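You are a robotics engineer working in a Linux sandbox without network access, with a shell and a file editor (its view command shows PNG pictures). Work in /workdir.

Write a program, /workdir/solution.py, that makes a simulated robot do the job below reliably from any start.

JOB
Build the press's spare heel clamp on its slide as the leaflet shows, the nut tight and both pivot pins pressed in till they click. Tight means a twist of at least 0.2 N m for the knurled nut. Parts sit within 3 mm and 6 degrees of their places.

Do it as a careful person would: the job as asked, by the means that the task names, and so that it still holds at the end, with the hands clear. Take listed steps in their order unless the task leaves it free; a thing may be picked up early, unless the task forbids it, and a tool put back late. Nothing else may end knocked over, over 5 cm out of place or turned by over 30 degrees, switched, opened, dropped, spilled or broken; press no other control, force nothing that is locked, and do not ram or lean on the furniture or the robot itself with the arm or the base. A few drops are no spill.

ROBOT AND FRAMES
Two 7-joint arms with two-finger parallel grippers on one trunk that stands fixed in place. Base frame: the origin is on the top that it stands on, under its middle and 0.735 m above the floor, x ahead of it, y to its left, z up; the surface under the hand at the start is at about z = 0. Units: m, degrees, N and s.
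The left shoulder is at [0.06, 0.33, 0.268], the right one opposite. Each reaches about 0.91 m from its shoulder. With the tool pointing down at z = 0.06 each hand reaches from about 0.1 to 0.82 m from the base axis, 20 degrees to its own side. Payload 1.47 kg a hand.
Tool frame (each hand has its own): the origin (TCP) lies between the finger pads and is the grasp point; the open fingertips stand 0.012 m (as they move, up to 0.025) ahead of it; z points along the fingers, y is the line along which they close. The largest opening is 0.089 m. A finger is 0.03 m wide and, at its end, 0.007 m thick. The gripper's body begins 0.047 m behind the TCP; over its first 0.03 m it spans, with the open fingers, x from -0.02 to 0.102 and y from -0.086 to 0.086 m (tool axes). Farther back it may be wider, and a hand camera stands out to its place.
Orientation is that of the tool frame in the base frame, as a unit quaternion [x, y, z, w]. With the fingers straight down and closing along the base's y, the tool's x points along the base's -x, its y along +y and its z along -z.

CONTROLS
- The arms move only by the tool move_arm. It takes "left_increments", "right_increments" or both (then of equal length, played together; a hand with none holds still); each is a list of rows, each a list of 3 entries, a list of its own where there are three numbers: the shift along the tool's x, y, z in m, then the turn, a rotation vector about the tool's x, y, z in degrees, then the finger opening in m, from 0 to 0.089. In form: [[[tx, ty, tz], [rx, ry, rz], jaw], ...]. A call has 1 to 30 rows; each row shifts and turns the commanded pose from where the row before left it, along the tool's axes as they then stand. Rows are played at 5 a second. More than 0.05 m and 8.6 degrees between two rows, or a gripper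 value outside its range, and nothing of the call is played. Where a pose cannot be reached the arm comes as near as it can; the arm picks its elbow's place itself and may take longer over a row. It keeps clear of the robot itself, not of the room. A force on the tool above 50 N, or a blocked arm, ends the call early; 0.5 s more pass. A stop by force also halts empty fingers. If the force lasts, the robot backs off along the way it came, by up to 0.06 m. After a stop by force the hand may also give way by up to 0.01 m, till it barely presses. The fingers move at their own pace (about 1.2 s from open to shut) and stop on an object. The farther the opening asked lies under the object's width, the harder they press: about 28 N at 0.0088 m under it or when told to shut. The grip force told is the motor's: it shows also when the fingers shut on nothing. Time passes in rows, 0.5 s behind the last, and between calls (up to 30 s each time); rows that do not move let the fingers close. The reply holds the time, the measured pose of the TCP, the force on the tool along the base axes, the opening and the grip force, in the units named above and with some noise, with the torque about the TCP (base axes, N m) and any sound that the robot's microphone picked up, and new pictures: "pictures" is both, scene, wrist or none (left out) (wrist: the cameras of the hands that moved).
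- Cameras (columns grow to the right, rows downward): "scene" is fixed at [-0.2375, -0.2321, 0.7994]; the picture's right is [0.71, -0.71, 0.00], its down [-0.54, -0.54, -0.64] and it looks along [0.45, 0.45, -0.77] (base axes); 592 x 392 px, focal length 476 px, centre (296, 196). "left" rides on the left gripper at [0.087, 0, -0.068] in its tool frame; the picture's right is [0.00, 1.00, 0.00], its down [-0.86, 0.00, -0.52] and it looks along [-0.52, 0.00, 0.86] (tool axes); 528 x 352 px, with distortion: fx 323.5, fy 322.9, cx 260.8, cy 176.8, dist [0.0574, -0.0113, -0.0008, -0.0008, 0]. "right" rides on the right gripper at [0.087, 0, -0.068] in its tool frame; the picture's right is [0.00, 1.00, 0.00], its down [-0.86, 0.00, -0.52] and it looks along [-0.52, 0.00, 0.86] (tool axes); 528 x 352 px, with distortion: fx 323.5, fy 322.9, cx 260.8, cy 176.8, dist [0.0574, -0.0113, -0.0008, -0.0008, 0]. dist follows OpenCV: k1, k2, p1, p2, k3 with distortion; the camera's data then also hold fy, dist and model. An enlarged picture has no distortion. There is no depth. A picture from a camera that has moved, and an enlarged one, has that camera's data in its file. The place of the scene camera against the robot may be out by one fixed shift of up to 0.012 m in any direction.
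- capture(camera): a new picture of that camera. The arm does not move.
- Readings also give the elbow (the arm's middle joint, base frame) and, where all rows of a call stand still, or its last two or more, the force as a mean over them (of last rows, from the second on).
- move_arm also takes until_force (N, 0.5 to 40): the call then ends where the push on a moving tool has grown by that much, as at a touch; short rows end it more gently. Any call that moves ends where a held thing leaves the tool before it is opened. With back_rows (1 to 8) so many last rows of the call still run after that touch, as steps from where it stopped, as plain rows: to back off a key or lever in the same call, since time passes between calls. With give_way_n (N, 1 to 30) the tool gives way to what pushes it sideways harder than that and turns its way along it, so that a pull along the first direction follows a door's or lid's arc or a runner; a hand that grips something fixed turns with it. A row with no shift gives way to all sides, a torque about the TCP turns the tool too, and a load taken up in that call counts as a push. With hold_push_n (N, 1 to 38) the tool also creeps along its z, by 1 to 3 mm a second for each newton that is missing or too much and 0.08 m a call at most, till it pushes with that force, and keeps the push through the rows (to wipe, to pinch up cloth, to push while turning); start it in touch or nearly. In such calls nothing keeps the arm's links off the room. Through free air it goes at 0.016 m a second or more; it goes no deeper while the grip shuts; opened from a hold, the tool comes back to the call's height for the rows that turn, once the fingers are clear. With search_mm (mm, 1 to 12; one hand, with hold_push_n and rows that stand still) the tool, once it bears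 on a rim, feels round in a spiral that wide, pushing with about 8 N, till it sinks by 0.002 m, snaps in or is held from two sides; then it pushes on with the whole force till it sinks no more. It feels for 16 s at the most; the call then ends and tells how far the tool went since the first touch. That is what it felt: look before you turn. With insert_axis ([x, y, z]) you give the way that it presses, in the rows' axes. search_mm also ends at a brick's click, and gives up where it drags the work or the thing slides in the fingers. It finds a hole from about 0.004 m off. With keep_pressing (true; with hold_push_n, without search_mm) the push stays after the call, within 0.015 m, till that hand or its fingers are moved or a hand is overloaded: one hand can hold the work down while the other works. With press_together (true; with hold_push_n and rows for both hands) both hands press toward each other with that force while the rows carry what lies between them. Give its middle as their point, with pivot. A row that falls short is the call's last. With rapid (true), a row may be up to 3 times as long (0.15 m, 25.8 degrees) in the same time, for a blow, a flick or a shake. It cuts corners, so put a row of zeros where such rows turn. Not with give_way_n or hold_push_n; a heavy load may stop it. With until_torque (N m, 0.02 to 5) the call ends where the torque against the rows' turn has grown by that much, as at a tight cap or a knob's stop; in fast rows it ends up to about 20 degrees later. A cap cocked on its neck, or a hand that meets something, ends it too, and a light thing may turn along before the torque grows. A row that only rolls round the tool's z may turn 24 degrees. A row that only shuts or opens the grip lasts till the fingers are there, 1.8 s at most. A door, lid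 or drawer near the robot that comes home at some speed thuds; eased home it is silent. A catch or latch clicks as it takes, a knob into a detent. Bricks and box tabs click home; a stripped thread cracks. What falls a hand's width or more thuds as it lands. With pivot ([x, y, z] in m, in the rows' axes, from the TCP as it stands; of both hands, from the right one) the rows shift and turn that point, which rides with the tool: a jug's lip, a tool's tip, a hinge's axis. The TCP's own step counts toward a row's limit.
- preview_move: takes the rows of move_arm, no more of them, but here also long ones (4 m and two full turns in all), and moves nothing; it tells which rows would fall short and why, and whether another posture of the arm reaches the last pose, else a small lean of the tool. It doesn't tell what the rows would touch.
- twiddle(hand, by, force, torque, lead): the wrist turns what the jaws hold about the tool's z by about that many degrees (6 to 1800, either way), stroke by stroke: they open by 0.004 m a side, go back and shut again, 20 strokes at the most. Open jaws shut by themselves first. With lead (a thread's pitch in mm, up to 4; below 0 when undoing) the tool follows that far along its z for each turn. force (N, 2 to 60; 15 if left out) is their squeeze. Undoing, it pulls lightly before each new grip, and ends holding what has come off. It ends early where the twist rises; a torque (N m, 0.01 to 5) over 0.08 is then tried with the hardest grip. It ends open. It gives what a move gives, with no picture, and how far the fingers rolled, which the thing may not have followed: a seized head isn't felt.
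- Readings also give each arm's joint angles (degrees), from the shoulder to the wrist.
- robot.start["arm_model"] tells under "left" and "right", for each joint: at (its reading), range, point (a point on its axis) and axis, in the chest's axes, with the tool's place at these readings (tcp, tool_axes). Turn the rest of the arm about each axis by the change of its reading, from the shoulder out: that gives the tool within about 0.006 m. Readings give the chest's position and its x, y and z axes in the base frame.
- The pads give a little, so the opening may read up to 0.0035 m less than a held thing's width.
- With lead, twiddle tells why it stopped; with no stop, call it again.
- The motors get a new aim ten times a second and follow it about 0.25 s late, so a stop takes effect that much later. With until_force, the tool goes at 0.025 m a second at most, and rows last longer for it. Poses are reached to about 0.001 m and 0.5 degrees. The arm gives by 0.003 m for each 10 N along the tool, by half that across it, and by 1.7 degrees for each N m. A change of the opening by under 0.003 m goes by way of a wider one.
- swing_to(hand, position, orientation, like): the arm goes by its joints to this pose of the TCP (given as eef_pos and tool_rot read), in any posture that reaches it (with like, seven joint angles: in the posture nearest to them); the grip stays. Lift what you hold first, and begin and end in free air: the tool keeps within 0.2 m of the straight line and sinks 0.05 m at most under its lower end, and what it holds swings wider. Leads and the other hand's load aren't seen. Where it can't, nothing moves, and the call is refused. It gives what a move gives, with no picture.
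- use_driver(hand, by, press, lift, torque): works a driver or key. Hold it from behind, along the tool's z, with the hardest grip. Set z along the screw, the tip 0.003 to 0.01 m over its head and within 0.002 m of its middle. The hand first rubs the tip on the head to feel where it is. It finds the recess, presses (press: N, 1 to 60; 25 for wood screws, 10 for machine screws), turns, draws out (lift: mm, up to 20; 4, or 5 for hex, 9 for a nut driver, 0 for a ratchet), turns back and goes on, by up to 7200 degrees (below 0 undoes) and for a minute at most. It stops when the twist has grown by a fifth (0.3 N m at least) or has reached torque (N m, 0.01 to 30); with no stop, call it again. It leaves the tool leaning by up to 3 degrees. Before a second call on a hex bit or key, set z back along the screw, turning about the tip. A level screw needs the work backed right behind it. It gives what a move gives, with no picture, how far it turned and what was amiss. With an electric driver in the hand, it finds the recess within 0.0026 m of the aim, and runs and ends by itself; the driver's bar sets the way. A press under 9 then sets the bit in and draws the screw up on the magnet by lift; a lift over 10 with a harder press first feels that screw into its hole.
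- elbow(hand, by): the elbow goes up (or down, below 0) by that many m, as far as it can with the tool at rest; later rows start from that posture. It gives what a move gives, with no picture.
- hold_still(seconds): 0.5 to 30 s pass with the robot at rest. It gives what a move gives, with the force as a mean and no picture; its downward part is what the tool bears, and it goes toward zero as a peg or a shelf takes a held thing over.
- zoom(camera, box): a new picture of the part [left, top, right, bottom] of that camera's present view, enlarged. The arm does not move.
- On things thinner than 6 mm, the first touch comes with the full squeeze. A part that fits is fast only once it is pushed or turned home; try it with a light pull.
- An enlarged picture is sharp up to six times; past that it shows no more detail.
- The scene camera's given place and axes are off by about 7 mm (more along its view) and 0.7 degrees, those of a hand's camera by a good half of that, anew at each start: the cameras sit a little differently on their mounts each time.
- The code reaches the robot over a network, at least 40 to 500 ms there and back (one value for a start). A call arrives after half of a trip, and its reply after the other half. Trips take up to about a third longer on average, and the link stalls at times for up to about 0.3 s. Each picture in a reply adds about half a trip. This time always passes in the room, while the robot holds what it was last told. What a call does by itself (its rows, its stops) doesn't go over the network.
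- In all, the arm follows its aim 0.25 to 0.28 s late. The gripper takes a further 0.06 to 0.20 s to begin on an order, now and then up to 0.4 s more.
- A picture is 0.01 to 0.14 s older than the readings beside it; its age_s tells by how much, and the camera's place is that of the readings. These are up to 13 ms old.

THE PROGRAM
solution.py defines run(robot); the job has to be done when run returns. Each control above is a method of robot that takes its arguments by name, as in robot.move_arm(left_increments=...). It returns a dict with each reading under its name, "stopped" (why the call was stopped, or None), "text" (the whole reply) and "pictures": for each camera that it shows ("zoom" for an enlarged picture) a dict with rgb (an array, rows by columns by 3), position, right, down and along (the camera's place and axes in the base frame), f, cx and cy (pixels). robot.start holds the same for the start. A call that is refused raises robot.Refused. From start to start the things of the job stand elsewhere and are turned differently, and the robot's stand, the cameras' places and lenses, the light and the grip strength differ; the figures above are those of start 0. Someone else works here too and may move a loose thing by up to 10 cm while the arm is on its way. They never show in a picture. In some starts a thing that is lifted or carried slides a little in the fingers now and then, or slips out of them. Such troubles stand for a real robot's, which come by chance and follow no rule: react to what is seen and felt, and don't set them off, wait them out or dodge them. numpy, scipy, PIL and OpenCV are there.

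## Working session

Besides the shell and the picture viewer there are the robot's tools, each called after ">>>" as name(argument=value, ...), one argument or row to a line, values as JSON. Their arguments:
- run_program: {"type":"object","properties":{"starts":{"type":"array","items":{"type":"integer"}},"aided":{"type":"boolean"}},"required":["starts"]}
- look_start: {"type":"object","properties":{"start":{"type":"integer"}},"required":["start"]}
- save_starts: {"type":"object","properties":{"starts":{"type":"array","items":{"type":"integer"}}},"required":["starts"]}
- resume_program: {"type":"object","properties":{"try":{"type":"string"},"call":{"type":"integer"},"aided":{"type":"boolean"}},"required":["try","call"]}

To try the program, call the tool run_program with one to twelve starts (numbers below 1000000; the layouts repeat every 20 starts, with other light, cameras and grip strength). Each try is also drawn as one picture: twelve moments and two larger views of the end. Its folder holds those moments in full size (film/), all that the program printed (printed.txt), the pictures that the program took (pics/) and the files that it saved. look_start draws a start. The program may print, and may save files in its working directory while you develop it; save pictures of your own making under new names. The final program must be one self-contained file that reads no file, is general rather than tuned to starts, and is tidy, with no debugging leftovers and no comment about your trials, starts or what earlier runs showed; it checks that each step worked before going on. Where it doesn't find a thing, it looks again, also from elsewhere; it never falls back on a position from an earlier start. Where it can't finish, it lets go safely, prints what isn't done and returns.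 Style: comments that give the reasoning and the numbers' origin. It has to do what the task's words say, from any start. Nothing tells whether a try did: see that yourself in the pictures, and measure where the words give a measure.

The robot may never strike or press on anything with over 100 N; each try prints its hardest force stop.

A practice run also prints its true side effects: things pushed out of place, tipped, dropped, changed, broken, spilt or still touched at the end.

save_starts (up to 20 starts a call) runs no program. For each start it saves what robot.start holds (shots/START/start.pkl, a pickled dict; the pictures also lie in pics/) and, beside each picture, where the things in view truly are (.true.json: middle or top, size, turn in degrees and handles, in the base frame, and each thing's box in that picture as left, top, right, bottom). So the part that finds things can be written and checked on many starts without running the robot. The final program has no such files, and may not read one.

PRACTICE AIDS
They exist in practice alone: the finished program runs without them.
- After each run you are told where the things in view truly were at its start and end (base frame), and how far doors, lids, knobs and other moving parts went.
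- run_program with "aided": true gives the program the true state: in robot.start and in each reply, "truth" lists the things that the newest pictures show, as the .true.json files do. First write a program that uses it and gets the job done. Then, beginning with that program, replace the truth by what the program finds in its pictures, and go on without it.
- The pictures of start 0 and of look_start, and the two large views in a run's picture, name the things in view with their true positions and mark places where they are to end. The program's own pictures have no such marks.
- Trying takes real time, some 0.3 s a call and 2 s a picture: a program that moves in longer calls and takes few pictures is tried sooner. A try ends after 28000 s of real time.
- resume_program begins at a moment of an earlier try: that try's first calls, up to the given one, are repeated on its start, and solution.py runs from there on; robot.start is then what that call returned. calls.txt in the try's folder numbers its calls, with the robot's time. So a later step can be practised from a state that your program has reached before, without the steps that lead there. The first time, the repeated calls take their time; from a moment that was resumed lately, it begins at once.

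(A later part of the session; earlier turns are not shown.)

```bash
cd /workdir && cat src/e_motion.py src/f_parts.py
```

```text
# ---------------------------------------------------------------- moving

class Setback(Exception):
    """A step did not go as planned; it may be tried again."""


class Stuck(Exception):
    """The job cannot go on."""


@functools.lru_cache(maxsize=None)
def hand_points(width, margin):
    """Points over the gripper's undersides and flanks, widened sideways by the margin."""
    points = []
    for k, (x0, x1, y0, y1, z0, z1) in enumerate(hand_boxes(width)):
        step, grow, sink = (4.5, margin, 0) if k < 4 else (8, margin, 1) if k < 10 else (22, margin + 6, 6)
        x, y = (np.linspace(a - grow, b + grow, int((b - a + 2 * grow) / step) + 2) for a, b in ((x0, x1), (y0, y1)))
        points += itertools.product(x, y, [z1 + sink] if k < 10 else [z1 + sink, (z0 + z1) / 2, z0])
    return np.array(points)


class Bench:
    """What is known to stand where: name -> (solid, pose)."""

    def __init__(self):
        self.things = {"trunk": (TRUNK, flat())}
        for side, shoulder in SHOULDER.items():
            self.things[side + " base"] = (ARM_BASE, flat(*shoulder[:2]))

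    def touches(self, points, but=(), berth=0, only=None):
        """Is any point inside a thing? With a berth, the low things count as boxes that much wider all round."""
        for name, (solid, T) in self.things.items():
            if name not in but and name in (only or self.things):
                local, (low, high) = carry(inv(T), points), solid.bounds
                grow = berth if high[2] < 100 else 0
                near = ((local > low - (grow, grow, 0)) & (local < high + (grow, grow, 0))).all(1)
                if near.any() and (grow or solid.contains(local[near]).any()):
                    return True
        return False

    def around(self, name, T=None):
        """The things near enough to the named one to hide some of it."""
        place = (self.things[name][1] if T is None else T)[:2, 3]
        return [(solid, T) for other, (solid, T) in self.things.items()
                if other not in (name, "wall", "leaflet") and norm(T[:2, 3] - place) < 200]

    def clearance(self, T, width, but=()):
        """Roughly how much room the gripper has at the pose T: 0 if it would touch something."""
        if carry(T, hand_points(width, -1.5))[:, 2].min() < 0.5:
            return 0
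        for margin in (12, 8, 5, 3, 1.5):
            if not self.touches(carry(T, hand_points(width, margin)), but):
                return margin
        return 0


class Linkage:
    """One arm's joints, from the robot's arm model: foretells the postures that the arm takes along a path."""

    # Balls round the upper arm (3), the forearm (4), the wrist (2), the gripper (2) and the camera.
    RADII = np.array([75, 75, 85, 70, 60, 60, 65, 55, 55, 65, 75, 35])

    def __init__(self, model, chest):
        self.zero, self.limits = np.array(model["at"]), np.array(model["range"])
        self.axes, self.points = np.array(model["axis"]), 1000 * np.array(model["point"]) + chest
        self.tool = pose(1000 * np.array(model["tcp"]) + chest)
        self.tool[:3, :3] = Rotation.from_matrix(np.transpose(model["tool_axes"])).as_matrix()

    def forward(self, joints):
        """The tool's pose, and each joint's axis and a point on it."""
        T, axes, points = np.eye(4), [], []
        for axis, point, angle in zip(self.axes, self.points, joints - self.zero):
            axes.append(T[:3, :3] @ axis)
            points.append(carry(T, point))
            turn = pose(turn=axis * angle)
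            turn[:3, 3] = point - turn[:3, :3] @ point
            T = T @ turn
        return T @ self.tool, np.array(axes), np.array(points)

    def jacobian(self, joints):
        T, axes, points = self.forward(joints)
        return T, np.vstack([np.cross(axes, T[:3, 3] - points).T / 1000, axes.T])

    def step_to(self, joints, goal):
        """The posture that reaches a nearby goal with the least turning, as the robot picks it; None if none does."""
        for _ in range(10):
            T, jacobian = self.jacobian(joints)
            miss = np.r_[(goal[:3, 3] - T[:3, 3]) / 1000, np.radians(turn_of(goal @ inv(T)))]
            if norm(miss) < 0.001:
                return joints
            change = np.degrees(np.linalg.pinv(jacobian) @ miss)
            free = ~(((joints <= self.limits[:, 0]) & (change < 0)) | ((joints >= self.limits[:, 1]) & (change > 0)))
            if not free.all():
                change = np.degrees(np.linalg.pinv(jacobian * free) @ miss)
            joints = np.clip(joints + change / max(1, np.abs(change).max() / 20), *self.limits.T)
        return None

    def at_limit(self, joints):
        return bool(((joints < self.limits[:, 0] + 1) | (joints > self.limits[:, 1] - 1)).any() or abs(joints[6]) > 168)

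    def raising_elbow(self, joints):
        """The postures through which the elbow gets to its highest while the tool stays."""
        goal, postures = self.forward(joints)[0], [joints]
        for _ in range(60):
            swivel = 5 * np.linalg.svd(self.jacobian(postures[-1])[1])[2][-1]
            tries = [self.step_to(postures[-1] + sign * swivel, goal) for sign in (-1, 1)]
            best = max([postures[-1]] + [q for q in tries if q is not None and not self.at_limit(q)], key=self.elbow_height)
            if self.elbow_height(best) < self.elbow_height(postures[-1]) + 0.5:
                break
            postures.append(best)
        return postures

    def elbow_height(self, joints):
        return self.forward(joints)[2][3, 2]

    def balls(self, joints):
        T, axes, (shoulder, _, upper, elbow, wrist, _, _) = self.forward(joints)
        toward_elbow = axes[4] * np.sign(axes[4] @ (elbow - wrist))
        return np.vstack([shoulder + np.outer([0.45, 0.8], upper - shoulder), elbow,
                          wrist + np.outer([310, 210, 105, 0], toward_elbow),
                          carry(T, [(0, 0, -260), (0, 0, -190), (0, 0, -120), (0, 0, -45), (90, 0, -80)])])


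class Hand:
    """One arm. Rows act on the commanded pose, which the robot does not report, so it is tracked here as `aim`."""

    SCATTER = 0.6  # the joints settle in steps of about 0.15 degrees: the tool stands this far from its aim

    def __init__(self, robot, side):
        self.robot, self.side, self.shoulder = robot, side, SHOULDER[side]
        self.jaw, self.mount_error, self.parked, self.clicks = 89, None, False, 0
        self.held = None  # the pose of the part in the jaws, in the tool's frame
        self.linkage = Linkage(robot.start["arm_model"][side], 1000 * np.array(robot.start["chest position"]))
        self.lens = robot.start["pictures"][side]
        self.read(robot.start)
        self.reset_aim()

    def read(self, reply):
        self.reply = reply
        self.T = pose(1000 * np.array(reply[self.side + "_eef_pos"]))
        self.T[:3, :3] = Rotation.from_quat(reply[self.side + "_tool_rot"]).as_matrix()
        self.width = 1000 * np.float64(reply[self.side + "_width"])
        self.force = np.array(reply[self.side + "_wrist_force"])
        self.moment = np.array(reply[self.side + "_moment"])
        self.joints = np.array(reply[self.side + "_joint angles"])
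        self.clicks += "snap" in reply["text"] or "click" in reply["text"]

    def reset_aim(self):
        self.aim, self.doubt, self.turn_samples = self.T.copy(), self.SCATTER ** 2, 1

    def correct_aim(self, travel):
        """Averages the scattered readings into the aim (a scalar Kalman filter); only valid without load."""
        self.doubt += (0.003 * travel) ** 2 + 0.01
        gain = self.doubt / (self.doubt + self.SCATTER ** 2)
        self.doubt *= 1 - gain
        self.turn_samples = min(self.turn_samples + 1, 5)
        miss = inv(self.aim) @ self.T
        self.aim = self.aim @ pose(gain * miss[:3, 3], turn_of(miss) / self.turn_samples)

    def rows(self, poses, jaws):
        steps = [inv(a) @ b for a, b in zip([self.aim] + poses, poses)]
        return {self.side + "_increments": [[np.round(step[:3, 3] / 1000, 7).tolist(), np.round(turn_of(step), 5).tolist(),
                                             float(jaw) / 1000] for step, jaw in zip(steps, jaws)]}

    def play(self, poses, jaws=None, **options):
        """Moves through the poses, one a row. Returns whether a stop that was asked for ended the move."""
        jaws = [self.jaw] * len(poses) if jaws is None else jaws
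        for k in range(0, len(poses), 30):
            start, end = self.aim, poses[k:k + 30][-1]
            self.read(self.robot.move_arm(**self.rows(poses[k:k + 30], jaws[k:k + 30]), **options))
            self.jaw = jaws[k:k + 30][-1]
            stopped = self.reply["stopped"] or ""
            miss, travel = inv(end) @ self.T, norm(end[:3, 3] - start[:3, 3])
            # An aim that is turned by 1 degree leads astray by 2 % of the way.
            astray = norm(miss[:3, 3]) > 5 + 2 * self.doubt ** 0.5 + 0.02 * travel or norm(turn_of(miss)) > 2.5
            if stopped or astray or "search_mm" in options:
                self.reset_aim()
                if not stopped:  # a search that finds nothing leaves the aim anywhere within its spiral
                    self.doubt += options.get("search_mm", 0) ** 2
            else:
                self.aim = end.copy()
                if norm(self.force[:2]) < 2.5 and self.force[2] < 2:
                    self.correct_aim(travel)
            if "left the tool" in stopped:
                raise Setback("it slipped out of the fingers")
            if stopped and options:
                return True
            if stopped or (astray and not options):
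                raise Setback(f"the {self.side} hand did not get to its goal {stopped}")
        return False

    def line(self, goal, step, **options):
        """Straight to the goal in rows of at most `step`."""
        change = inv(self.aim) @ goal
        count = int(max(norm(change[:3, 3]) / step, norm(turn_of(change)) / 5)) + 1
        return self.play([self.aim @ pose(s * change[:3, 3], s * turn_of(change))
                          for s in np.arange(1, count + 1) / count], **options)

    def rise(self, by, step=10, **options):
        return self.line(flat(z=by) @ self.aim, step, **options)

    def grip(self, width):
        self.play([self.aim], [width])

    def holds_twist(self, by, torque):
        """Turns what lies between the jaws with the hardest grip. Did the twist rise to that torque (N m)?"""
        self.read(self.robot.twiddle(hand=self.side, by=by, force=40, torque=torque, lead=1.25))
        self.reset_aim()
        return "torque asked" in (self.reply["stopped"] or "")

    def polar(self, T):
        """A pose as azimuth, radius and height about the shoulder, yaw against the azimuth, and lean (2 numbers).

        Joint 7 ends where that yaw is near 180, so paths in these numbers never run into its stop."""
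        dx, dy = T[:2, 3] - self.shoulder[:2]
        azimuth, yaw = np.degrees(np.arctan2(dy, dx)), yaw_of(T @ downward())
        lean = turn_of(flat(yaw=-azimuth) @ T @ inv(downward(yaw=yaw - azimuth)))
        return np.r_[azimuth, np.hypot(dx, dy), T[2, 3], wrap(yaw - azimuth), lean[:2]]

    def from_polar(self, q):
        return flat(*self.shoulder[:2], 0, q[0]) @ pose((q[1], 0, q[2]), (q[4], q[5], 0)) @ downward(yaw=q[3])

    def sweep(self, start, goal, step=40.0, turn=8.0):
        """Poses on an arc round the shoulder from start (left out) to goal."""
        a, b = self.polar(start), self.polar(goal)
        d = b - a
        way = norm([np.radians(d[0]) * max(a[1], b[1]), d[1], d[2]])
        leaning = norm(d[4:]) + abs(np.radians(d[0])) * max(norm(a[4:]), norm(b[4:]))
        count = int(max(way / step, (abs(d[0] + d[3]) + leaning) / turn)) + 1
        return [self.from_polar(a + d * k / count) for k in range(1, count + 1)]

    def strain(self, T):
        """A cost for an awkward pose: the arm folded (limit 135) or stretched (limit 648), joint 7 near its end,
        or the wrist near the other arm's shoulder."""
        flange = carry(T, (0, 0, -247)) - self.shoulder  # joint 6 lies 247 behind the TCP and 76 aside
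        outward = unit(flange * (1, 1, 0))
        stretch = norm(flange - 76 * unit(outward - T[:3, 2] * (outward @ T[:3, 2])))
        twist = abs(self.polar(T)[3])
        gap = norm(flange[:2] + (0, 2 * self.shoulder[1]))
        if stretch > 640 or twist > 165 or gap < 200 or T[2, 2] > -0.3:
            return np.inf
        return (max(0, 150 - stretch) / 15 + max(0, stretch - 400) / 150 + max(0, twist - 125) / 12 + twist / 400
                + max(0, 280 - gap) / 20)

    def reaches(self, goals):
        """Asks the robot whether it can go through these poses."""
        poses = []
        for goal in goals:
            poses += self.sweep(poses[-1] if poses else self.aim, goal, 150, 60)
        try:
            return "every row is in reach" in self.robot.preview_move(**self.rows(poses, [self.jaw] * len(poses)))["text"]
        except self.robot.Refused:
            return False

    def look(self, at=None):
        """A picture from this hand's camera, enlarged round the given points if there are any."""
        size = np.array(self.lens["rgb"].shape[1::-1])
        low, high = np.zeros(2), size
        if at is not None:
            local = carry(inv(self.T @ CAMERA_MOUNT @ (flat() if self.mount_error is None else self.mount_error)), at)
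            pixels = local[:, :2] / np.maximum(local[:, 2:], 1) * self.lens["f"] + (self.lens["cx"], self.lens["cy"])
            half = size * np.clip((np.ptp(pixels, axis=0) / size).max(), 0.25, 1) / 2
            centre = np.clip((pixels.min(0) + pixels.max(0)) / 2, half, size - half)
            low, high = centre - half, centre + half
        reply = self.robot.zoom(camera=self.side, box=[int(round(v)) for v in (*low, *high)])
        return View(reply["pictures"]["zoom"], self.mount_error, self.T, self.width)


CAMERA_MOUNT = pose((86.5, 0, -68), (0, -31.13, 0)) @ flat(yaw=90)  # columns: right, down, along in tool axes
# ---------------------------------------------------------------- the leaflet's steps

@dataclasses.dataclass(eq=False)
class Grasp:
    tips: np.ndarray  # the tool's frame, moved to the fingertips, in the part's frame
    width: float      # between the shut jaws
    cost: float
    short: float = 0  # the fingers keep the part this far above its seat; it slides the rest of the way
    drags: bool = False  # too far from the centre of mass to lift the part

    @property
    def tool(self):
        return self.tips @ flat(z=-fingertip(self.width))


@dataclasses.dataclass(eq=False)
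class Part:
    name: str
    solid: Solid
    colour: str
    seat: np.ndarray  # its pose on the slide
    symmetry: int     # the turn about its z that leaves it the same; 0 for round parts
    depth: float      # how far above its seat it first meets its stud, boss or hole
    grasps: list
    spare_grasps: list = ()  # good for moving it about, not for seating it
    proud: float = 0  # how far above its seat it rests till it is screwed or pressed down
    wide_berth: tuple = (0, 0, 0)  # sideways offset on the way down, to pass the band's wall
    last_seen: np.ndarray = None   # where to begin the search for it after a setback

    @property
    def is_pin(self):
        return self.solid in (LAST_PIN, PIVOT_PIN)

    @property
    def proof(self):
        """The share of its edges that a picture must bear out. Glints on bright steel hide many of them."""
        return 0.52 if self.colour == "steel" else 0.62

    @property
    def upright(self):
        return turned(flat(), self.symmetry) if self.symmetry else [flat(z=-self.solid.bounds[0][2])]

    @property
    def lies(self):
        """The ways in which it may come to rest after a fall, each at every heading."""
        if self.symmetry:
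            return [self.upright]
        return [self.upright] + [[overturned(self.solid)]] * (self.solid in (NUT, PIVOT_PIN)) + [turned(on_side(self.solid), step=12)]

    @property
    def middle(self):
        return np.mean(self.solid.bounds, axis=0)

    def offset(self, a, b):
        """The least move that takes the part from pose a to one that looks like pose b."""
        return min((b @ flat(yaw=spin) @ inv(a) for spin in range(0, 360, self.symmetry or 1)), key=lambda T: -np.trace(T))

    def is_near(self, a, b, distance, angle):
        move, middle = self.offset(a, b), carry(a, self.middle)
        return norm(carry(move, middle) - middle) < distance and norm(turn_of(move)) < angle

    def box(self, T, margin):
        low, high = self.solid.bounds
        return carry(T, list(itertools.product(*zip(low - (margin, margin, 0), high + (margin, margin, 0)))))


def on_side(solid):
    """A round part lying on its widest rim, its top toward -x."""
    return pose((0, 0, solid.bounds[1][0]), (0, -90, 0))


def overturned(solid):
    return pose((0, 0, solid.bounds[1][2]), (180, 0, 0))


def from_above(at, yaw, width, lowest, pitch_cost, cost=0.0):
    """Grasps with the pads' middle line through `at` and the fingers' lowest corner at the height `lowest`.

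    They are upright or pitched: a pitched tool gets closer to the arm's own base."""
    grasps = []
    for pitch in (0, -10, 10, -20, 20):
        lean = np.radians(abs(pitch))
        beyond = (at[2] - lowest - 13 * np.sin(lean)) / np.cos(lean)  # 13: half a fingertip, less its rounding
        tips = downward(*at, yaw) @ pose(turn=(0, pitch, 0)) @ flat(z=beyond)
        grasps.append(Grasp(tips, width, cost + pitch_cost * abs(pitch) / 10))
    return grasps


def from_aslant(x, z, width, short):
    """For a round part on its side: taken 60 off the vertical with the camera on top, it is seated 30 off it."""
    return [Grasp(downward(x, 0, z) @ pose(turn=(0, -30, 0)), width, 10, short)]


def tipping_over(solid, x, z, width):
    """For a round part that stands upside down: it is laid on its side first, from 6 above the bench."""
    return [dataclasses.replace(g, tips=overturned(solid) @ g.tips) for g in from_aslant(x, z, width, 6)]


def fallen_grasps(solid, sideways, endways):
    """From above, on a round part on its side: (z on its axis, width) across it, (z, width, lowest) along it."""
    radius = solid.bounds[1][0]
    grasps = [g for (z, width), yaw in itertools.product(sideways, (0, 180))
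              for g in from_above((-z, 0, radius), yaw, width, 3, 1.0)]
    grasps += [g for (z, width, lowest), aside, yaw in itertools.product(endways, (0, -9, 9), (90, -90))
               for g in from_above((-z, aside, lowest + 5), yaw, width, lowest, 1.0, 1 + abs(aside) / 9)[:1]]
    return [Grasp(inv(on_side(solid)) @ grasp.tips, grasp.width, grasp.cost) for grasp in grasps]


def clamp_parts():
    """The parts in the leaflet's order, steps 2 to 8."""
    def arm(name, colour, side):
        def along(*spots):  # (x, y, slant of the line midway between the flanks, width)
            return [g for (x, y, slant, width), yaw in itertools.product(spots, (0, 180))
                    for g in from_above((x, y * side, 7), yaw + slant * side, width, 2.2, 1.0, abs(x - 30) / 20)]

        # The flanks taper, so the pads pinch with their rear edges, and the arm droops unless these lie by its centre
        # of mass (x = 13.5). Pads that are pitched far begin to touch it 8 further ahead.
        grasps = [g for g in along((30, -1.8, -3.8, 24.2)) if tilt_of(g.tips) > 165] + along((22, -1.1, -4.5, 26))
        spare = along((4, 0.6, -2, 28))
        spare += [dataclasses.replace(g, drags=True) for g in
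                  along((-22, -0.5, 3.6, 27.5), (50, -3, -3.7, 22.3), (68, -4.1, -3.7, 21), (85, -5.2, -3.7, 19.7))]
        return Part(name, make_arm(side), colour, flat(20, 68 * side, 18), 360, 11, grasps, spare,
                    wide_berth=(0, 4 * side, 0))

    def pivot_pin(name, side):
        grasps = from_above((0, 0, 9), 0, 17.8, 1, 2.0) + from_aslant(4.6, -2.8, 17.8, 11)
        spare = fallen_grasps(PIVOT_PIN, [(8, 17.8), (0, 17.8), (16, 17.8), (-16, 8)], [(-4, 40, 3)])
        spare += tipping_over(PIVOT_PIN, 0, 25, 8)
        return Part(name, PIVOT_PIN, "black", flat(20, 68 * side, 30), 0, 24, grasps, spare, proud=3)

    # The band is held by its wall: round the bend, where the inner pad rests on its two edges, or by a leg.
    band = [g for way, yaw in itertools.product((0, -30, 30, -55, 55), (-90, 90))
            for g in from_above((*arc(-61, 0, 34, way, way, 1)[0], 29), way + yaw, 14, 18, 1.0, abs(way) / 100)]
    band += [g for side, yaw in itertools.product((-1, 1), (0, 180))
             for g in from_above((-77, 36.4 * side, 29), yaw - 1.6 * side, 9.3, 18, 1.0, 1.0)]
    # The bar is held off its middle where the nut would be in the fingers' way.
    bar = [g for x in (0, -24, 24) for yaw in (0, 180) for g in from_above((x, 0, 6), yaw, 19.8, 2.2, 1.2, abs(x) / 60)]
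    nut = from_above((0, 0, 11), 0, 27.3, 4, 1.5) + from_aslant(0, 8, 27.3, 0)
    last_pin = from_above((0, 0, 29), 0, 10, 14.5, 0.6) + from_aslant(0, -1, 27.8, 9)
    fallen_nut = fallen_grasps(NUT, [(11, 27.3)], [(9, 18, 8), (9, 18, 18.5)]) + tipping_over(NUT, -4, 9, 27.3)
    ring = from_above((0, 0, 7), 0, 35.6, 2.2, 1.0) + from_aslant(-3, 7, 35.6, 3)
    fallen_ring = fallen_grasps(RING, [(6, 35.6)], [(6, 12, 20)])
    fallen_pin = fallen_grasps(LAST_PIN, [(6, 27.8), (-3, 27.8), (15, 27.8), (29, 10), (-16, 9.8)], [(6, 12, 20.5)])
    return [
        Part("height ring", RING, "brass", flat(0, 0, 18), 0, 8, ring, fallen_ring),
        Part("last pin", LAST_PIN, "steel", flat(0, 0, 30), 0, 20, last_pin, fallen_pin),
        Part("heel band", BAND, "orange", flat(71, 0, 18), 360, 26, band),
        Part("knurled nut", NUT, "brass", flat(71, 0, 28), 0, 16, nut, fallen_nut, proud=8),
        arm("red arm", "red", 1),
        arm("green arm", "green", -1),
        pivot_pin("red arm's pivot pin", 1),
        pivot_pin("green arm's pivot pin", -1),
        Part("tie bar", TIE_BAR, "brass", flat(108, 0, 30, 90), 180, 15, bar),
    ]
```

```bash
cd /workdir && cat src/a_geom.py src/b_solid.py src/c_models.py src/d_vision.py; cat ed.py sm.sh lint.py dev.py
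```

```text
import contextlib
import dataclasses
import functools
import itertools
from types import SimpleNamespace

import cv2
import numpy as np
from scipy.linalg import expm, logm
from scipy.spatial.transform import Rotation


# ---------------------------------------------------------------- poses

def pose(at=(0, 0, 0), turn=(0, 0, 0)):
    """4 x 4 pose from a position and a rotation vector."""
    T = np.eye(4)
    T[:3, :3] = cv2.Rodrigues(np.radians(np.asarray(turn, float)))[0]
    T[:3, 3] = at
    return T


def flat(x=0.0, y=0.0, z=0.0, yaw=0.0):
    return pose((x, y, z), (0, 0, yaw))


def downward(x=0.0, y=0.0, z=0.0, yaw=0.0):
    """Tool pose with the fingers straight down and the camera's side toward yaw."""
    return flat(x, y, z, yaw) @ np.diag([1.0, -1.0, -1.0, 1.0])


def inv(T):
    return np.linalg.inv(T)


def carry(T, points):
    return np.asarray(points, float) @ T[:3, :3].T + T[:3, 3]


def turn_of(T):
    return Rotation.from_matrix(T[:3, :3]).as_rotvec(degrees=True)


def yaw_of(T):
    return np.degrees(np.arctan2(T[1, 0] - T[0, 1], T[0, 0] + T[1, 1]))


def tilt_of(T):
    return np.degrees(np.arccos(np.clip(T[2, 2], -1, 1)))


def resting(T, like):
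    """T's place and heading, with the height and the tilt of the pose `like`."""
    return flat(*T[:2, 3], 0, yaw_of(T @ inv(like))) @ flat(*-like[:2, 3]) @ like


def gliding(start, goal, count):
    """Poses from start (left out) to goal; where the two share a point, they turn about it."""
    twist = logm(goal @ inv(start)).real
    return [expm(twist * k / count) @ start for k in range(1, count + 1)]


def wrap(angle):
    return (angle + 180) % 360 - 180


def norm(v):
    return np.linalg.norm(v, axis=-1)


def unit(v):
    return v / np.maximum(norm(v), 1e-9)[..., None]


def arc(x, y, r, start, end, count):
    a = np.radians(np.linspace(start, end, count))
    return np.c_[x + r * np.cos(a), y + r * np.sin(a)]


def rounded(x0, x1, y0, y1, r):
    """Outline of a rectangle with round corners."""
    return np.vstack([arc(x1 - r, y1 - r, r, 0, 90, 7), arc(x0 + r, y1 - r, r, 90, 180, 7),
                      arc(x0 + r, y0 + r, r, 180, 270, 7), arc(x1 - r, y0 + r, r, 270, 360, 7)])
# ---------------------------------------------------------------- shapes

class Solid:
    """A part as a union of upright prisms and turned bodies, less its bores.

    It gives the edges that a camera should see and tells what it hides."""

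    def __init__(self, spacing):
        self.spacing = spacing  # between the points sampled along an edge
        self.cells = min(5, 20 / spacing)  # raster cells per mm in a prism's inside test
        self.prisms, self.bodies, self.bores = [], [], []
        self.points, self.tangents, self.faint = np.zeros((0, 3)), np.zeros((0, 3)), []

    def _add_edge(self, outline, z, spacing):
        loop = np.vstack([outline, outline[:1]])
        steps = np.diff(loop, axis=0)
        run = np.r_[0, np.cumsum(norm(steps))]
        count = max(8, int(run[-1] / spacing))
        at = (np.arange(count) + 0.5) * run[-1] / count
        k = np.searchsorted(run, at) - 1
        along = unit(steps[k])
        xy = loop[k] + along * (at - run[k])[:, None]
        self.points = np.vstack([self.points, np.c_[xy, np.full(count, z)]])
        self.tangents = np.vstack([self.tangents, np.c_[along, np.zeros(count)]])

    def _add_circle(self, x, y, r, z):
        self._add_edge(arc(x, y, r, 0, 358, 180), z, min(self.spacing, r / 3))

    def prism(self, outline, z0, z1):
        outline = np.asarray(outline, float)
        corner = outline.min(0) - 3 / self.cells
        cells = (outline - corner) * self.cells
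        raster = np.zeros(np.ceil(cells.max(0)[::-1] + 3).astype(int), np.uint8)
        cv2.fillPoly(raster, [np.round(cells).astype(np.int32)], 1)
        self.prisms.append((outline, z0, z1, corner, cv2.erode(raster, None) > 0))
        self._add_edge(outline, z1, self.spacing)
        self._add_edge(outline, z0, 2.5 * self.spacing)  # a foot blurs into its shadow: fewer samples
        return self

    def body(self, x, y, profile, faint=()):
        """Turned body from (radius, z) pairs, z rising; the corners listed as `faint` show only in its outline."""
        self.bodies.append((np.array([x, y], float), np.array(profile, float)))
        for k, (r, z) in enumerate(profile):
            first = len(self.points)
            self._add_circle(x, y, r, z)
            if k in faint:
                self.faint += range(first, len(self.points))
        return self

    def bore(self, x, y, r, z0, z1):
        self.bores.append((np.array([x, y], float), r, z0, z1))
        self._add_circle(x, y, r, z1)
        return self

    def printed(self, start, end):
        """A line printed on the surface."""
        start, end = np.asarray(start, float), np.asarray(end, float)
        points = np.linspace(start, end, int(norm(end - start) / self.spacing))
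        self.points = np.vstack([self.points, points])
        self.tangents = np.vstack([self.tangents, np.tile(unit(end - start), (len(points), 1))])

    def bounds(self):
        corners = [np.r_[xy, z] for outline, z0, z1, _, _ in self.prisms for xy in outline for z in (z0, z1)]
        corners += [np.r_[centre + side * r, z] for centre, profile in self.bodies for r, z in profile for side in (-1, 1)]
        return np.min(corners, axis=0), np.max(corners, axis=0)

    def contains(self, points):
        xy, z = points[..., :2], points[..., 2]
        inside = np.zeros(z.shape, bool)
        for _, z0, z1, corner, raster in self.prisms:
            level = (z > z0) & (z < z1)
            cell = np.clip(np.round((xy[level] - corner) * self.cells).astype(int), 0, np.array(raster.shape[::-1]) - 1)
            inside[level] |= raster[cell[:, 1], cell[:, 0]]
        for centre, profile in self.bodies:
            level = (z > profile[0, 1]) & (z < profile[-1, 1])
            inside[level] |= norm(xy[level] - centre) < np.interp(z[level], profile[:, 1], profile[:, 0]) - 0.15
        for centre, r, z0, z1 in self.bores:
            inside[inside] = (norm(xy[inside] - centre) > r + 0.15) | (z[inside] < z0) | (z[inside] > z1)
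        return inside

    def hides(self, points, eye):
        """Which of the points this solid hides from the eye (all in its own frame)."""
        steps = np.r_[0.5, 1, 1.7, np.arange(2.5, 20, 1.5), np.arange(20, 80, 3.0)]
        return self.contains(points[:, None] + unit(eye - points)[:, None] * steps[:, None]).any(1)

    def edges(self, eye):
        """Points and tangents of the edges in sight of the eye, with the turned bodies' flanks."""
        points, tangents = [self.points], [self.tangents]
        for centre, profile in self.bodies:
            to_eye = eye[:2] - centre
            for (r0, z0), (r1, z1) in zip(profile[:-1], profile[1:]):
                if r0 != r1 or z1 - z0 < 3 or norm(to_eye) < 2 * r0:
                    continue
                z = np.arange(z0 + 1, z1 - 0.5, min(self.spacing, 1.5))
                for side in (-1, 1):
                    a = np.arctan2(to_eye[1], to_eye[0]) + side * np.arccos(r0 / norm(to_eye))
                    xy = centre + r0 * np.array([np.cos(a), np.sin(a)])
                    points.append(np.c_[np.tile(xy, (len(z), 1)), z])
                    tangents.append(np.tile([0.0, 0.0, 1.0], (len(z), 1)))
        points, tangents = np.vstack(points), np.vstack(tangents)
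        seen = ~self.hides(points, eye)
        seen[self.faint] &= ~self.hides(points[self.faint], 2 * points[self.faint] - eye)
        return points[seen], tangents[seen]

    def patches(self):
        """Flat or convex pieces of the surface, as corner points, that together fill the silhouette."""
        pieces = []
        for outline, z0, z1, _, _ in self.prisms[:1]:  # further prisms are fittings of another colour
            outline = cv2.approxPolyDP(outline.astype(np.float32), 0.5, True)[:, 0]
            foot, top = (np.c_[outline, np.full(len(outline), z)] for z in (z0, z1))
            pieces += [(foot, False), (top, False)]
            pieces += [(np.array([foot[k - 1], foot[k], top[k], top[k - 1]]), False) for k in range(len(top))]
        for centre, profile in [] if self.prisms else self.bodies:
            rims = [np.c_[arc(*centre, r, 0, 345, 24), np.full(24, z)] for r, z in profile]
            pieces += [(np.vstack(pair), True) for pair in zip(rims[:-1], rims[1:])]
        return pieces
# All sizes below were measured on the parts with the hand cameras.

def make_slide():
    """Origin: on the bench, on the axis of the boss; x points to the threaded stud."""
    slide = Solid(4).prism(rounded(-62, 128, -98, 98, 10), 0, 18)
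    slide.body(0, 0, [(10, 18), (10, 26)]).bore(0, 0, 5.1, 2, 26)
    slide.body(71, 0, [(3.85, 18), (3.85, 42), (3, 44)], faint=[1])
    for side in (-1, 1):
        slide.bore(20, side * 68, 4.25, 2, 18)
        slide.body(-14, side * 66, [(4, 18), (4, 25.5), (1.9, 28.7)], faint=[1])
        slide.prism([(56, side * 18.6), (88, side * 18.6), (88, side * 22.6), (56, side * 22.6)], 18, 25)
        for x in (-52.2, 117.8):
            slide.body(x, side * 88, [(3.8, 18), (3.8, 20.7)], faint=[0])
    return slide


def make_band():
    """Origin: under the hole in the tab; the open end points to -x."""
    wall = np.vstack([[(-113, -41)], arc(-61, 0, 41, -90, 90, 37), [(-113, 41), (-113, 34.1)],
                      arc(-61, 0, 31.1, 90, -90, 37), [(-113, -34.1)]])
    return Solid(2).prism(wall, 0, 36).prism(rounded(-27, 16.8, -15.8, 15.8, 4), 0, 10).bore(0, 0, 4.8, -1, 10)


def make_arm(side):
    """Origin: under the pivot hole. The green arm (side -1) mirrors the red one."""
    outline = np.array([(-62, -25.7), (-60, -2), (-46, 10), (0, 15), (16, 11), (94, 3), (99, -2), (99, -10),
                        (94, -15), (16, -13), (-38, -14), (-44, -25.7)]) * (1, side)
    arm = Solid(2).prism(outline, 0, 12).bore(0, 0, 4.5, -1, 12).bore(-34, -2 * side, 4.65, -1, 12)
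    return arm.body(88, -6 * side, [(4, 12), (4, 23.5), (1.7, 26.7)], faint=[1])


def make_leaflet_grid():
    """The lines between the leaflet's pictures, on its sloping face."""
    def on_face(y, up):
        return -97 + 0.443 * up, y, 0.895 * up

    grid = Solid(6)
    for up in (5, 98, 183):
        grid.printed(on_face(-203, up), on_face(203, up))
    for y, up in ((-203, 5), (-101, 98), (0, 5), (101, 98), (203, 5)):
        grid.printed(on_face(y, up), on_face(y, 183))
    return grid


SLIDE = make_slide()
BAND = make_band()
RING = Solid(1.5).body(0, 0, [(17.95, 0), (17.95, 12)]).bore(0, 0, 10.5, -1, 12)
NUT = Solid(1.2).body(0, 0, [(8, 0), (8, 5.99), (13.6, 6), (13.6, 16.3), (12.25, 18)], faint=[1])
NUT.bore(0, 0, 4.4, -1, 18).bore(0, 0, 4.4, -1, 0)  # both rims: it may fall upside down
TIE_BAR = Solid(2).prism(rounded(-74, 74, -10, 10, 9.99), 0, 10).bore(62, 0, 4.9, -1, 10).bore(-62, 0, 4.9, -1, 10)
# A pin's origin lies under its collar.
LAST_PIN = Solid(1.2).body(0, 0, [(2.7, -24), (4.9, -21.5), (4.9, -0.01), (13.2, 0), (13.9, 0.8), (13.9, 11.2),
                                  (13.2, 12), (5, 12.01), (5, 41.2), (2.8, 44.3)], faint=[1, 2, 3, 6, 8])
PIVOT_PIN = Solid(1).body(0, 0, [(2.2, -24), (4, -21), (4, -0.01), (9, 0), (9, 2), (7.4, 2.01), (7.4, 12.7),
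                                 (9, 12.71), (9, 15.2), (8.5, 16)], faint=[1, 2, 5, 6, 8])
PIN_BLOCK = Solid(3).prism(rounded(-75, 75, -22, 22, 4), 0, 28)
BLOCK_TOP = 28

# What the hands must keep off. The leaflet is a wedge on its side: x runs from its front to its back.
LEAFLET = Solid(50).prism([(-97, 0), (97, 0), (48, 265), (34, 265)], -210, 210)
LEAFLET_UPRIGHT = pose(turn=(90, 0, 0))
LEAFLET_GRID = make_leaflet_grid()
TRUNK = Solid(50).prism(rounded(-115, 68, -28, 28, 5), 70, 115).body(0, 0, [(48, 0), (48, 75), (21, 76), (21, 400)])
# To the touch, an arm's base reaches further ahead than it looks; the second body covers that with a margin of 5.
ARM_BASE = Solid(50).body(0, 0, [(65, 0), (65, 12), (48, 13), (48, 200)])
ARM_BASE.body(18.5, 0, [(67, 0), (67, 88), (55, 89), (55, 200)])
SHOULDER = {"left": np.array([60, 330, 268.0]), "right": np.array([60, -330, 268.0])}


def fingertip(width):
    """How far the fingertips stand ahead of the TCP: they swing on links as the jaws move."""
    return np.interp(width, [0, 20, 36, 60, 75, 89], [24.4, 25.2, 24.6, 21.3, 17.6, 12.5])


def hand_boxes(width):
    """The gripper as boxes (x0, x1, y0, y1, z0, z1) in the tool frame, the fingers first."""
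    tip, half = fingertip(width), width / 2
    finger = [(-15, 15, half, half + 7.3, tip - 42, tip),             # pad plate
              (-7.5, 7.5, half + 7, half + 13.5, tip - 42, tip - 11),  # bar on its back
              (-14, 14, half + 3, half + 18, -47, tip - 40)]           # knuckle
    link = [(-7, 7, half + 18, half + 32, -60, tip - 48), (-7, 7, half + 32, min(half + 55, 86), -75, tip - 57)]
    pairs = [b for x0, x1, y0, y1, z0, z1 in finger + link for b in ((x0, x1, y0, y1, z0, z1), (x0, x1, -y1, -y0, z0, z1))]
    return pairs + [(-30, 30, -54, 54, -90, -45), (-50, 50, -54, 54, -190, -90), (60, 110, -16, 16, -110, -62)]
# ---------------------------------------------------------------- seeing

# Hue range (degrees), saturation range and brightness range (bench = 1) once the bench is balanced to BENCH_TINT.
BENCH_TINT = np.array([1.0, 0.93, 0.79], np.float32)
COLOURS = {
    "red": [((-25, 11), (0.36, 1), (0.12, 9))],
    "orange": [((10, 33), (0.62, 1), (0.12, 9))],
    "brass": [((29, 75), (0.48, 1), (0.2, 9)),
              ((35, 90), (0.25, 1), (1.15, 9)), ((0, 360), (0, 1), (1.33, 9))],  # where it glints
    "wood": [((20, 44), (0.36, 0.8), (0.25, 9))],
    "green": [((85, 175), (0.25, 1), (0.08, 9))],
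    "slate": [((170, 280), (0.04, 0.6), (0.12, 0.95)), ((0, 360), (0, 0.1), (0.12, 0.6))],
    "black": [((0, 360), (0, 1), (0, 0.48))],
    "steel": [((0, 360), (0, 0.12), (0.3, 9))],
}


class View:
    """One undistorted picture with its camera; for a hand camera also the tool's pose and the fingers' mask."""

    def __init__(self, picture, mount_error=None, tool=None, width=None):
        self.rgb = np.ascontiguousarray(picture["rgb"])
        self.size = np.array(self.rgb.shape[1::-1])
        self.f, self.centre = picture["f"], np.array([picture["cx"], picture["cy"]])
        self.stated = pose(1000 * np.array(picture["position"]))
        self.stated[:3, :3] = Rotation.from_matrix(np.c_[picture["right"], picture["down"], picture["along"]]).as_matrix()
        self.calibrated = mount_error is not None
        self.camera = self.stated @ mount_error if self.calibrated else self.stated
        self.tool = tool
        self.tones = 16 * np.sqrt(self.rgb.astype(np.float32) + 4)  # the root lifts edges between dark faces
        self.fingers = np.zeros(self.rgb.shape[:2], np.uint8)
        for x0, x1, y0, y1, z0, z1 in [] if tool is None else hand_boxes(width)[:6]:
            corners = list(itertools.product((x0 - 1, x1 + 1), (y0 - 0.7, y1 + 0.7), (z0, z1 + 1)))
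< truncated lines 317-360 >
...:-4]), steps[3:-3]
        before, here, after = contrast[:, :-2], contrast[:, 1:-1], contrast[:, 2:]
        peaks = here * ((here > before) & (here >= after) & (here > EDGE_CONTRAST))
        best = np.arange(len(pixels)), (np.sqrt(peaks) * np.exp(-(steps / reach) ** 2)).argmax(1)
        bend = np.minimum(before[best] - 2 * here[best] + after[best], -1e-6)
        return steps[best[1]] + np.clip(0.25 * (before[best] - after[best]) / bend, -0.5, 0.5), peaks[best]


EDGE_CONTRAST = 8  # about three times the cameras' grain on the scale of View.tones
# How far a fit may stray from its first guess: shifts along, then turns about the axes of the frame it works in.
ON_BENCH = (50, 50, 0.05, 0.05, 0.05, 30)
ON_BENCH_ROUGHLY = (50, 50, 1.5, 0.3, 0.3, 30)  # takes up the error of a camera that is not calibrated
ANY_WAY = (20, 20, 20, 20, 20, 20)
IN_JAWS = (3, 0.5, 3, 0.5, 5, 3)


def match_edges(solid, T, view, reach, others=()):
    """The solid's edge points in sight, their pixels and normals, and the picture's edges next to them."""
    points, tangents = solid.edges(carry(inv(T), view.eye))
    world = carry(T, points)
    keep = view.shows(view.project(world))
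    for other, place in others:
        keep[keep] = ~other.hides(carry(inv(place), world[keep]), carry(inv(place), view.eye))
    if keep.sum() < 8:
        return None
    points, pixels = points[keep], view.project(world[keep])
    normals = unit(view.project(carry(T, points + 0.1 * tangents[keep])) - pixels)[:, ::-1] * (1, -1)
    scale = view.scale(world[keep].mean(0))
    offsets, contrast = view.nearest_edges(pixels, normals, max(2, reach * scale))
    return SimpleNamespace(points=points, pixels=pixels, normals=normals, offsets=offsets, contrast=contrast,
                           scale=scale, view=view, share=keep.mean())


def support(solid, T, view, others=(), pixels=0.8):
    """The share of the solid's visible edges that the picture bears out."""
    found = match_edges(solid, T, view, 0.6, others)
    if found is None:
        return 0.0
    close = (found.contrast > 0) & (np.abs(found.offsets) < max(pixels, 0.35 * found.scale))
    return close.mean() * min(1, found.share / 0.3)


def fit(solid, T, views, reaches, freedom=ON_BENCH, axes=None, others=(), mount=False, anchor=None):
    """Moves the pose T till the solid's edges lie on those of the pictures (robust Gauss-Newton).

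    The steps are taken in the frame `axes`, and `freedom` counts from `anchor`. With `mount`, the camera's place on
    the hand is fitted as well and the views are updated."""
    anchor = T if anchor is None else anchor
    axes = pose(carry(anchor, solid.points.mean(0))) if axes is None else axes
    first, cameras = inv(axes) @ anchor, [view.camera for view in views]
    stiffness = 1 / np.array(tuple(freedom) + (MOUNT_FREEDOM if mount else ())) ** 2
    start = inv(axes) @ T @ inv(first)
    state = np.r_[start[:3, 3], turn_of(start), np.zeros(len(stiffness) - 6)]

    def placed(x):
        return axes @ pose(x[:3], x[3:6]) @ first

    def camera_of(x, k):
        return cameras[k] @ pose(x[6:9], x[9:]) if mount else cameras[k]

    for reach in reaches:
        rows, misses, weights = [], [], []
        for k, view in enumerate(views):
            found = match_edges(solid, placed(state), view, reach, others)
            if found is None:
                continue
            moved = [view.project(carry(placed(x), found.points), camera_of(x, k)) for x in state + 0.01 * np.eye(len(state))]
            rows.append(((np.array(moved) - found.pixels) * found.normals).sum(2).T / (0.01 * found.scale))
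            misses.append(found.offsets / found.scale)
            weights.append(np.minimum(found.contrast / 40, 1))
        if not rows:
            break
        rows, misses, weights = np.vstack(rows), np.concatenate(misses), np.concatenate(weights)
        step = np.zeros(len(state))
        for spread in reach * np.linspace(1, 0.3, 5):
            # Neighbouring samples err alike, so each counts as no better than about half the reach.
            w = weights / (1 + ((misses - rows @ step) / spread) ** 2) ** 2 / (0.5 * reach) ** 2
            step = np.linalg.solve(rows.T @ (rows * w[:, None]) + np.diag(stiffness), rows.T @ (w * misses) - stiffness * state)
        state += step
        for k, view in enumerate(views):
            view.camera = camera_of(state, k)
    return placed(state)


MOUNT_FREEDOM = (4, 4, 4, 0.5, 0.5, 0.5)  # the stated error of a hand camera


def best_first(scored):
    return sorted(scored, key=lambda entry: -entry[0])


def cheapest_first(priced):
    return sorted(priced, key=lambda entry: entry[0])


def refine(solid, T, view, freedom=ON_BENCH, axes=None, others=(), nudges=(1.3,)):
    """The best (support, pose) of several fits begun round T: a single fit may catch on a neighbouring edge."""
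    up, side = view.camera[:3, 1], view.camera[:3, 0]
    if freedom[2] < 1:
        up = unit(up * (1, 1, 0))
    rough = fit(solid, T, [view], (3, 2, 1.5, 1), freedom, axes, others)
    starts = [T, rough] + [pose(sign * nudge * way) @ rough for nudge in nudges for sign in (-1, 1) for way in (up, side)]
    fits = [fit(solid, start, [view], (0.9, 0.6, 0.45), freedom, axes, others, anchor=T) for start in starts]
    return best_first((support(solid, T, view, others), T) for T in fits)[0]


def silhouette(pieces, T, view, shrink):
    """The pieces drawn at the pose T in a picture shrunk by that factor, and the drawing's corner in it."""
    pixels = view.project(carry(T, np.vstack([corners for corners, _ in pieces]))) * shrink
    corner = np.floor(pixels.min(0)).astype(int) - 4
    drawing = np.zeros(np.minimum(np.ceil(pixels.max(0)).astype(int) + 4 - corner, 600)[::-1], np.uint8)
    ends = np.cumsum([len(corners) for corners, _ in pieces])
    for polygon, (_, convex) in zip(np.split(((pixels - corner - 0.5) * 8).astype(np.int32), ends), pieces):
        cv2.fillPoly(drawing, [cv2.convexHull(polygon) if convex else polygon], 1, shift=3)
    return drawing.astype(np.float32), corner


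def find(solid, colour, lies, view, near=None, within=np.inf, others=()):
    """Places where the picture shows the solid, best first, as (score, pose).

    `lies` are its possible attitudes on the bench. Their silhouettes are slid over each patch of the solid's
    colour; the best matches are then fitted to the edges, and the score joins colour and edges."""
    middle = (solid.points.min(0) + solid.points.max(0)) / 2
    length = np.ptp(solid.points, axis=0).max()
    height = carry(lies[0], middle)[2]
    scale = view.scale(view.on_level(view.size / 2, height) if near is None else np.r_[near[:2], height])
    shrink = min(1, 70 / (length * scale))
    span = length * scale * shrink
    coloured = cv2.resize(view.mask(colour).astype(np.float32), None, fx=shrink, fy=shrink, interpolation=cv2.INTER_AREA)
    hidden = cv2.resize(view.fingers.astype(np.float32), coloured.shape[::-1], interpolation=cv2.INTER_AREA)
    pad, slack = 700, int(0.4 * span) + 2
    padded = np.pad(coloured + 0.3 * hidden, pad, constant_values=0.3)  # what is out of sight may be either
    density = cv2.GaussianBlur(coloured, (0, 0), max(1, span / 5), borderType=cv2.BORDER_CONSTANT)
    apart = np.ones((2 * int(span / 4) + 3,) * 2, np.uint8)
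    rows, columns = np.nonzero((density == cv2.dilate(density, apart)) & (density > 0.08))
    seeds = [view.on_level((np.array([columns[k], rows[k]]) + 0.5) / shrink, height)
             for k in np.argsort(-density[rows, columns])[:100]]
    seeds = [s for s in seeds if norm(s[:2]) < 1100 and (near is None or norm(s[:2] - near[:2]) < within + length / 2)]
    pieces = solid.patches()

    def slid(T):
        drawing, corner = silhouette(pieces, T, view, shrink)
        left, top = np.clip(corner + pad - slack, 0, None)
        window = padded[top:top + drawing.shape[0] + 2 * slack, left:left + drawing.shape[1] + 2 * slack]
        if window.shape != (drawing.shape[0] + 2 * slack, drawing.shape[1] + 2 * slack):
            return 0, T
        rim = cv2.dilate(drawing, np.ones((7, 7))) - drawing
        likeness = cv2.matchTemplate(window, drawing / max(drawing.sum(), 1) - rim / max(rim.sum(), 1), cv2.TM_CCORR)
        _, best, _, shift = cv2.minMaxLoc(likeness)
        centre = carry(T, middle)
        return best, pose(view.on_level(view.project(centre) + (np.array(shift) - slack) / shrink, centre[2]) - centre) @ T

    guesses = best_first(slid(pose(np.r_[(seed - carry(lie, middle))[:2], 0]) @ lie) for seed in seeds[:16] for lie in lies)
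    guesses = best_first(slid(slid(T)[1]) for _, T in guesses[:40])  # from near by, a shift changes the silhouette
    reaches = np.array([5, 4, 3, 2, 1.2, 0.8]) * (1 if length > 100 else 0.6)
    tried, results = [], []
    for likeness, T in guesses:
        if likeness < max(0.3, 0.6 * guesses[0][0]) or len(tried) == 8:
            break
        if all(norm(turn_of(inv(T) @ old)) > 25 or norm(carry(T, middle) - carry(old, middle)) > length / 4 for old in tried):
            tried.append(T)
            T = fit(solid, T, [view], reaches, ON_BENCH if view.calibrated else ON_BENCH_ROUGHLY, others=others)
            results.append((0.75 * support(solid, T, view, others) + 0.25 * likeness, T))
    return best_first(results)


def turned(lie, period=360, step=8):
    """One attitude at every heading."""
    return [flat(yaw=yaw) @ lie for yaw in np.arange(0, period, step)]


def fit_askew(solid, guesses, eye, views, others):
    """The best (support, pose) of fits begun at the guesses, also nearer to the eye or further, level or leaning."""
    lean = min(25, 1600 / np.ptp(solid.points, axis=0).max())  # about what a step of 28 under one end gives
    turns = lean * np.array([(0, 0, 0), (1, 0, 0), (-1, 0, 0), (0, 1, 0), (0, -1, 0)])
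    fits = []
    for rise, turn, T in itertools.product((0, 9, -9, 18, -18, 28), turns, guesses):
        middle = carry(T, np.mean(solid.bounds, axis=0))
        if middle[2] + rise > 0:
            start = pose(middle + rise * (eye - middle) / (eye - middle)[2], turn) @ pose(-middle) @ T
            fitted = fit(solid, start, views, (6, 5, 4, 3, 2, 1.5, 1, 0.7), ANY_WAY, others=others)
            fits.append((np.mean([support(solid, fitted, view, others) for view in views]), fitted))
            if fits[-1][0] > 0.85:
                break
    return best_first(fits)[0]
def sub(f,a,b):
    p='/workdir/src/'+f; s=open(p).read(); assert s.count(a)==1,(f,s.count(a),a[:60]); open(p,'w').write(s.replace(a,b))
def between(f,a,z,b):
    """replace from the start of a up to (not including) z; z=None means to the end"""
    p='/workdir/src/'+f; s=open(p).read(); assert s.count(a)==1,(f,s.count(a),a[:60]); i=s.index(a); j=len(s) if z is None else s.index(z,i+1); open(p,'w').write(s[:i]+b+s[j:])
#!/bin/bash
# sm.sh RUN : short summary per start
for d in /workdir/runs/$(printf %03d $1)_start*; do echo "## $(basename $d): $(grep '^==' $d/dbg.txt | tail -1)"; grep -v '^  \|^==\|^leaflet\|^SETB\|^$\|^Traceback\|^During' $d/dbg.txt | uniq -c | cut -c6-150; grep -A1 '^  File' $d/dbg.txt | tail -2 | cut -c1-150; done
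import ast,builtins,symtable,re,sys
src=open('/workdir/solution.py').read(); top=symtable.symtable(src,'s','exec')
defined={s.get_name() for s in top.get_symbols() if s.is_assigned() or s.is_imported()}|set(dir(builtins))
def walk(t):
    for s in t.get_symbols():
        if s.is_global() and s.is_referenced() and s.get_name() not in defined: print('undefined',s.get_name(),'in',t.get_name())
    for c in t.get_children(): walk(c)
walk(top)
for n in ast.walk(ast.parse(src)):
    if isinstance(n,(ast.FunctionDef,ast.ClassDef)) and len(re.findall(r'\b'+n.name+r'\b',src))<2 and not n.name.startswith('__'): print('unused',n.name)
for s in top.get_symbols():
    if len(re.findall(r'\b'+s.get_name()+r'\b',src))<2: print('unused',s.get_name())
print('long lines',[(i+1,len(l)) for i,l in enumerate(src.split('\n')) if len(l)>125], 'lines',src.count('\n'))
import pickle,json,time,glob,sys
from types import SimpleNamespace
for f in sorted(glob.glob('/workdir/src/[a-y]_*.py')): exec(compile(open(f).read(),f,'exec'))
from sheet import sheet
np.set_printoptions(suppress=True,linewidth=200,precision=2)
def xyy(T): return f'({T[0,3]:.1f},{T[1,3]:.1f},{T[2,3]:.1f},{yaw_of(T):.1f}'+(f',tilt{tilt_of(T):.0f})' if tilt_of(T)>2 else ')')
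def overlay(view,items,im=None):
    im=view.rgb[...,::-1].copy() if im is None else im
    for S,T in items:
        f=match_edges(S,T,view,.6)
        if f is None: continue
        for p,g in zip(f.pixels,(f.contrast>0)&(abs(f.offsets)<max(.8,.35*f.scale))): cv2.circle(im,tuple(((p-.5)*16).astype(int)),14,(0,255,0) if g else (255,0,255),-1,cv2.LINE_AA,4)
    return im
def truth(i):
    T={}
    for c in ('scene','left','right'):
        for t in json.load(open(f'/workdir/shots/{i%20}/pics/000_{c}.true.json'))['things']: T[(t['name'],tuple(t['centre']))]=t
    return list(T.values())
def load(run,start=''):
    L=pickle.load(open(glob.glob(f'/workdir/runs/{run:03d}_start{start if start!="" else "*"}/log.pkl')[0],'rb')); V=[]
    for l in L:
        l['pic']['rgb']=cv2.imdecode(l['pic']['rgb'],1); v=View(l['pic'],None if l['mount'] is None or np.allclose(l['mount'],np.eye(4)) else l['mount'],l['tool'],l['width']); v.l=l; v.k=len(V); V.append(v)
    return V
SOL={p.name:p.solid for p in clamp_parts()}; SOL['slide']=SLIDE; SOL['pin block']=PIN_BLOCK
def show(run,start,ks=None,cols=3,scale=1,out='/workdir/pics/a.png',plain=False):
    V=load(run,start); ims=[]
    for k in (range(len(V)) if ks is None else ks):
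        v=V[k]; im=overlay(v,[] if plain else [(SOL[n],T) for n,T in v.l.get('items',[])])
        cv2.putText(im,f"{k%len(V)} {v.l['who'][-1]} t{v.l['t']:.0f}",(4,14),0,.5,(255,255,0),1); ims.append(im)
    sheet(ims,cols,out,scale=scale)
def index(run,start): print(' '.join(f"{k}:{v.l['who'][-1]}@{v.l['t']:.0f}" for k,v in enumerate(load(run,start))))
def crop(v,S,T,at,h,k=None):
    p=v.project(np.array(at,float)); s=v.scale(np.array(at,float)); r=h*s; k=176/r
    M=np.array([[k,0,264-k*p[0]+.5*k-.5],[0,k,176-k*p[1]+.5*k-.5]]); im=cv2.warpAffine(v.rgb[...,::-1],M,(528,352),flags=cv2.INTER_CUBIC); im=np.clip(im*1.5,0,255).astype(np.uint8)
    pts,_=S.edges(carry(inv(T),v.eye))
    for q in v.project(carry(T,pts)): cv2.circle(im,tuple((((q-p)*k+(264,176)-.5)*16).astype(int)),12,(0,255,0),-1,cv2.LINE_AA,4)
    return im
def _mark(*a): pass
def _dump(*a,**k): pass
_NOW=[0]
def state(run,start,k=0):
    s=pickle.load(open(f'/workdir/runs/{run:03d}_start{start}/states.pkl','rb'))[k]
    w=Assembly(SimpleNamespace(start=pickle.load(open(f'/workdir/shots/{start%20}/start.pkl','rb'))))
    w.slide=s['slide']; S=dict(SOL,leaflet=LEAFLET,wall=WALLS,**{p.name:p.solid for p in w.parts})
    for n,T in s['things'].items():
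        if n in S: w.bench.things[n]=(S[n],T)
    for h,d in zip(w.hands,s['hands']): h.__dict__.update(d)
    return w,s
```

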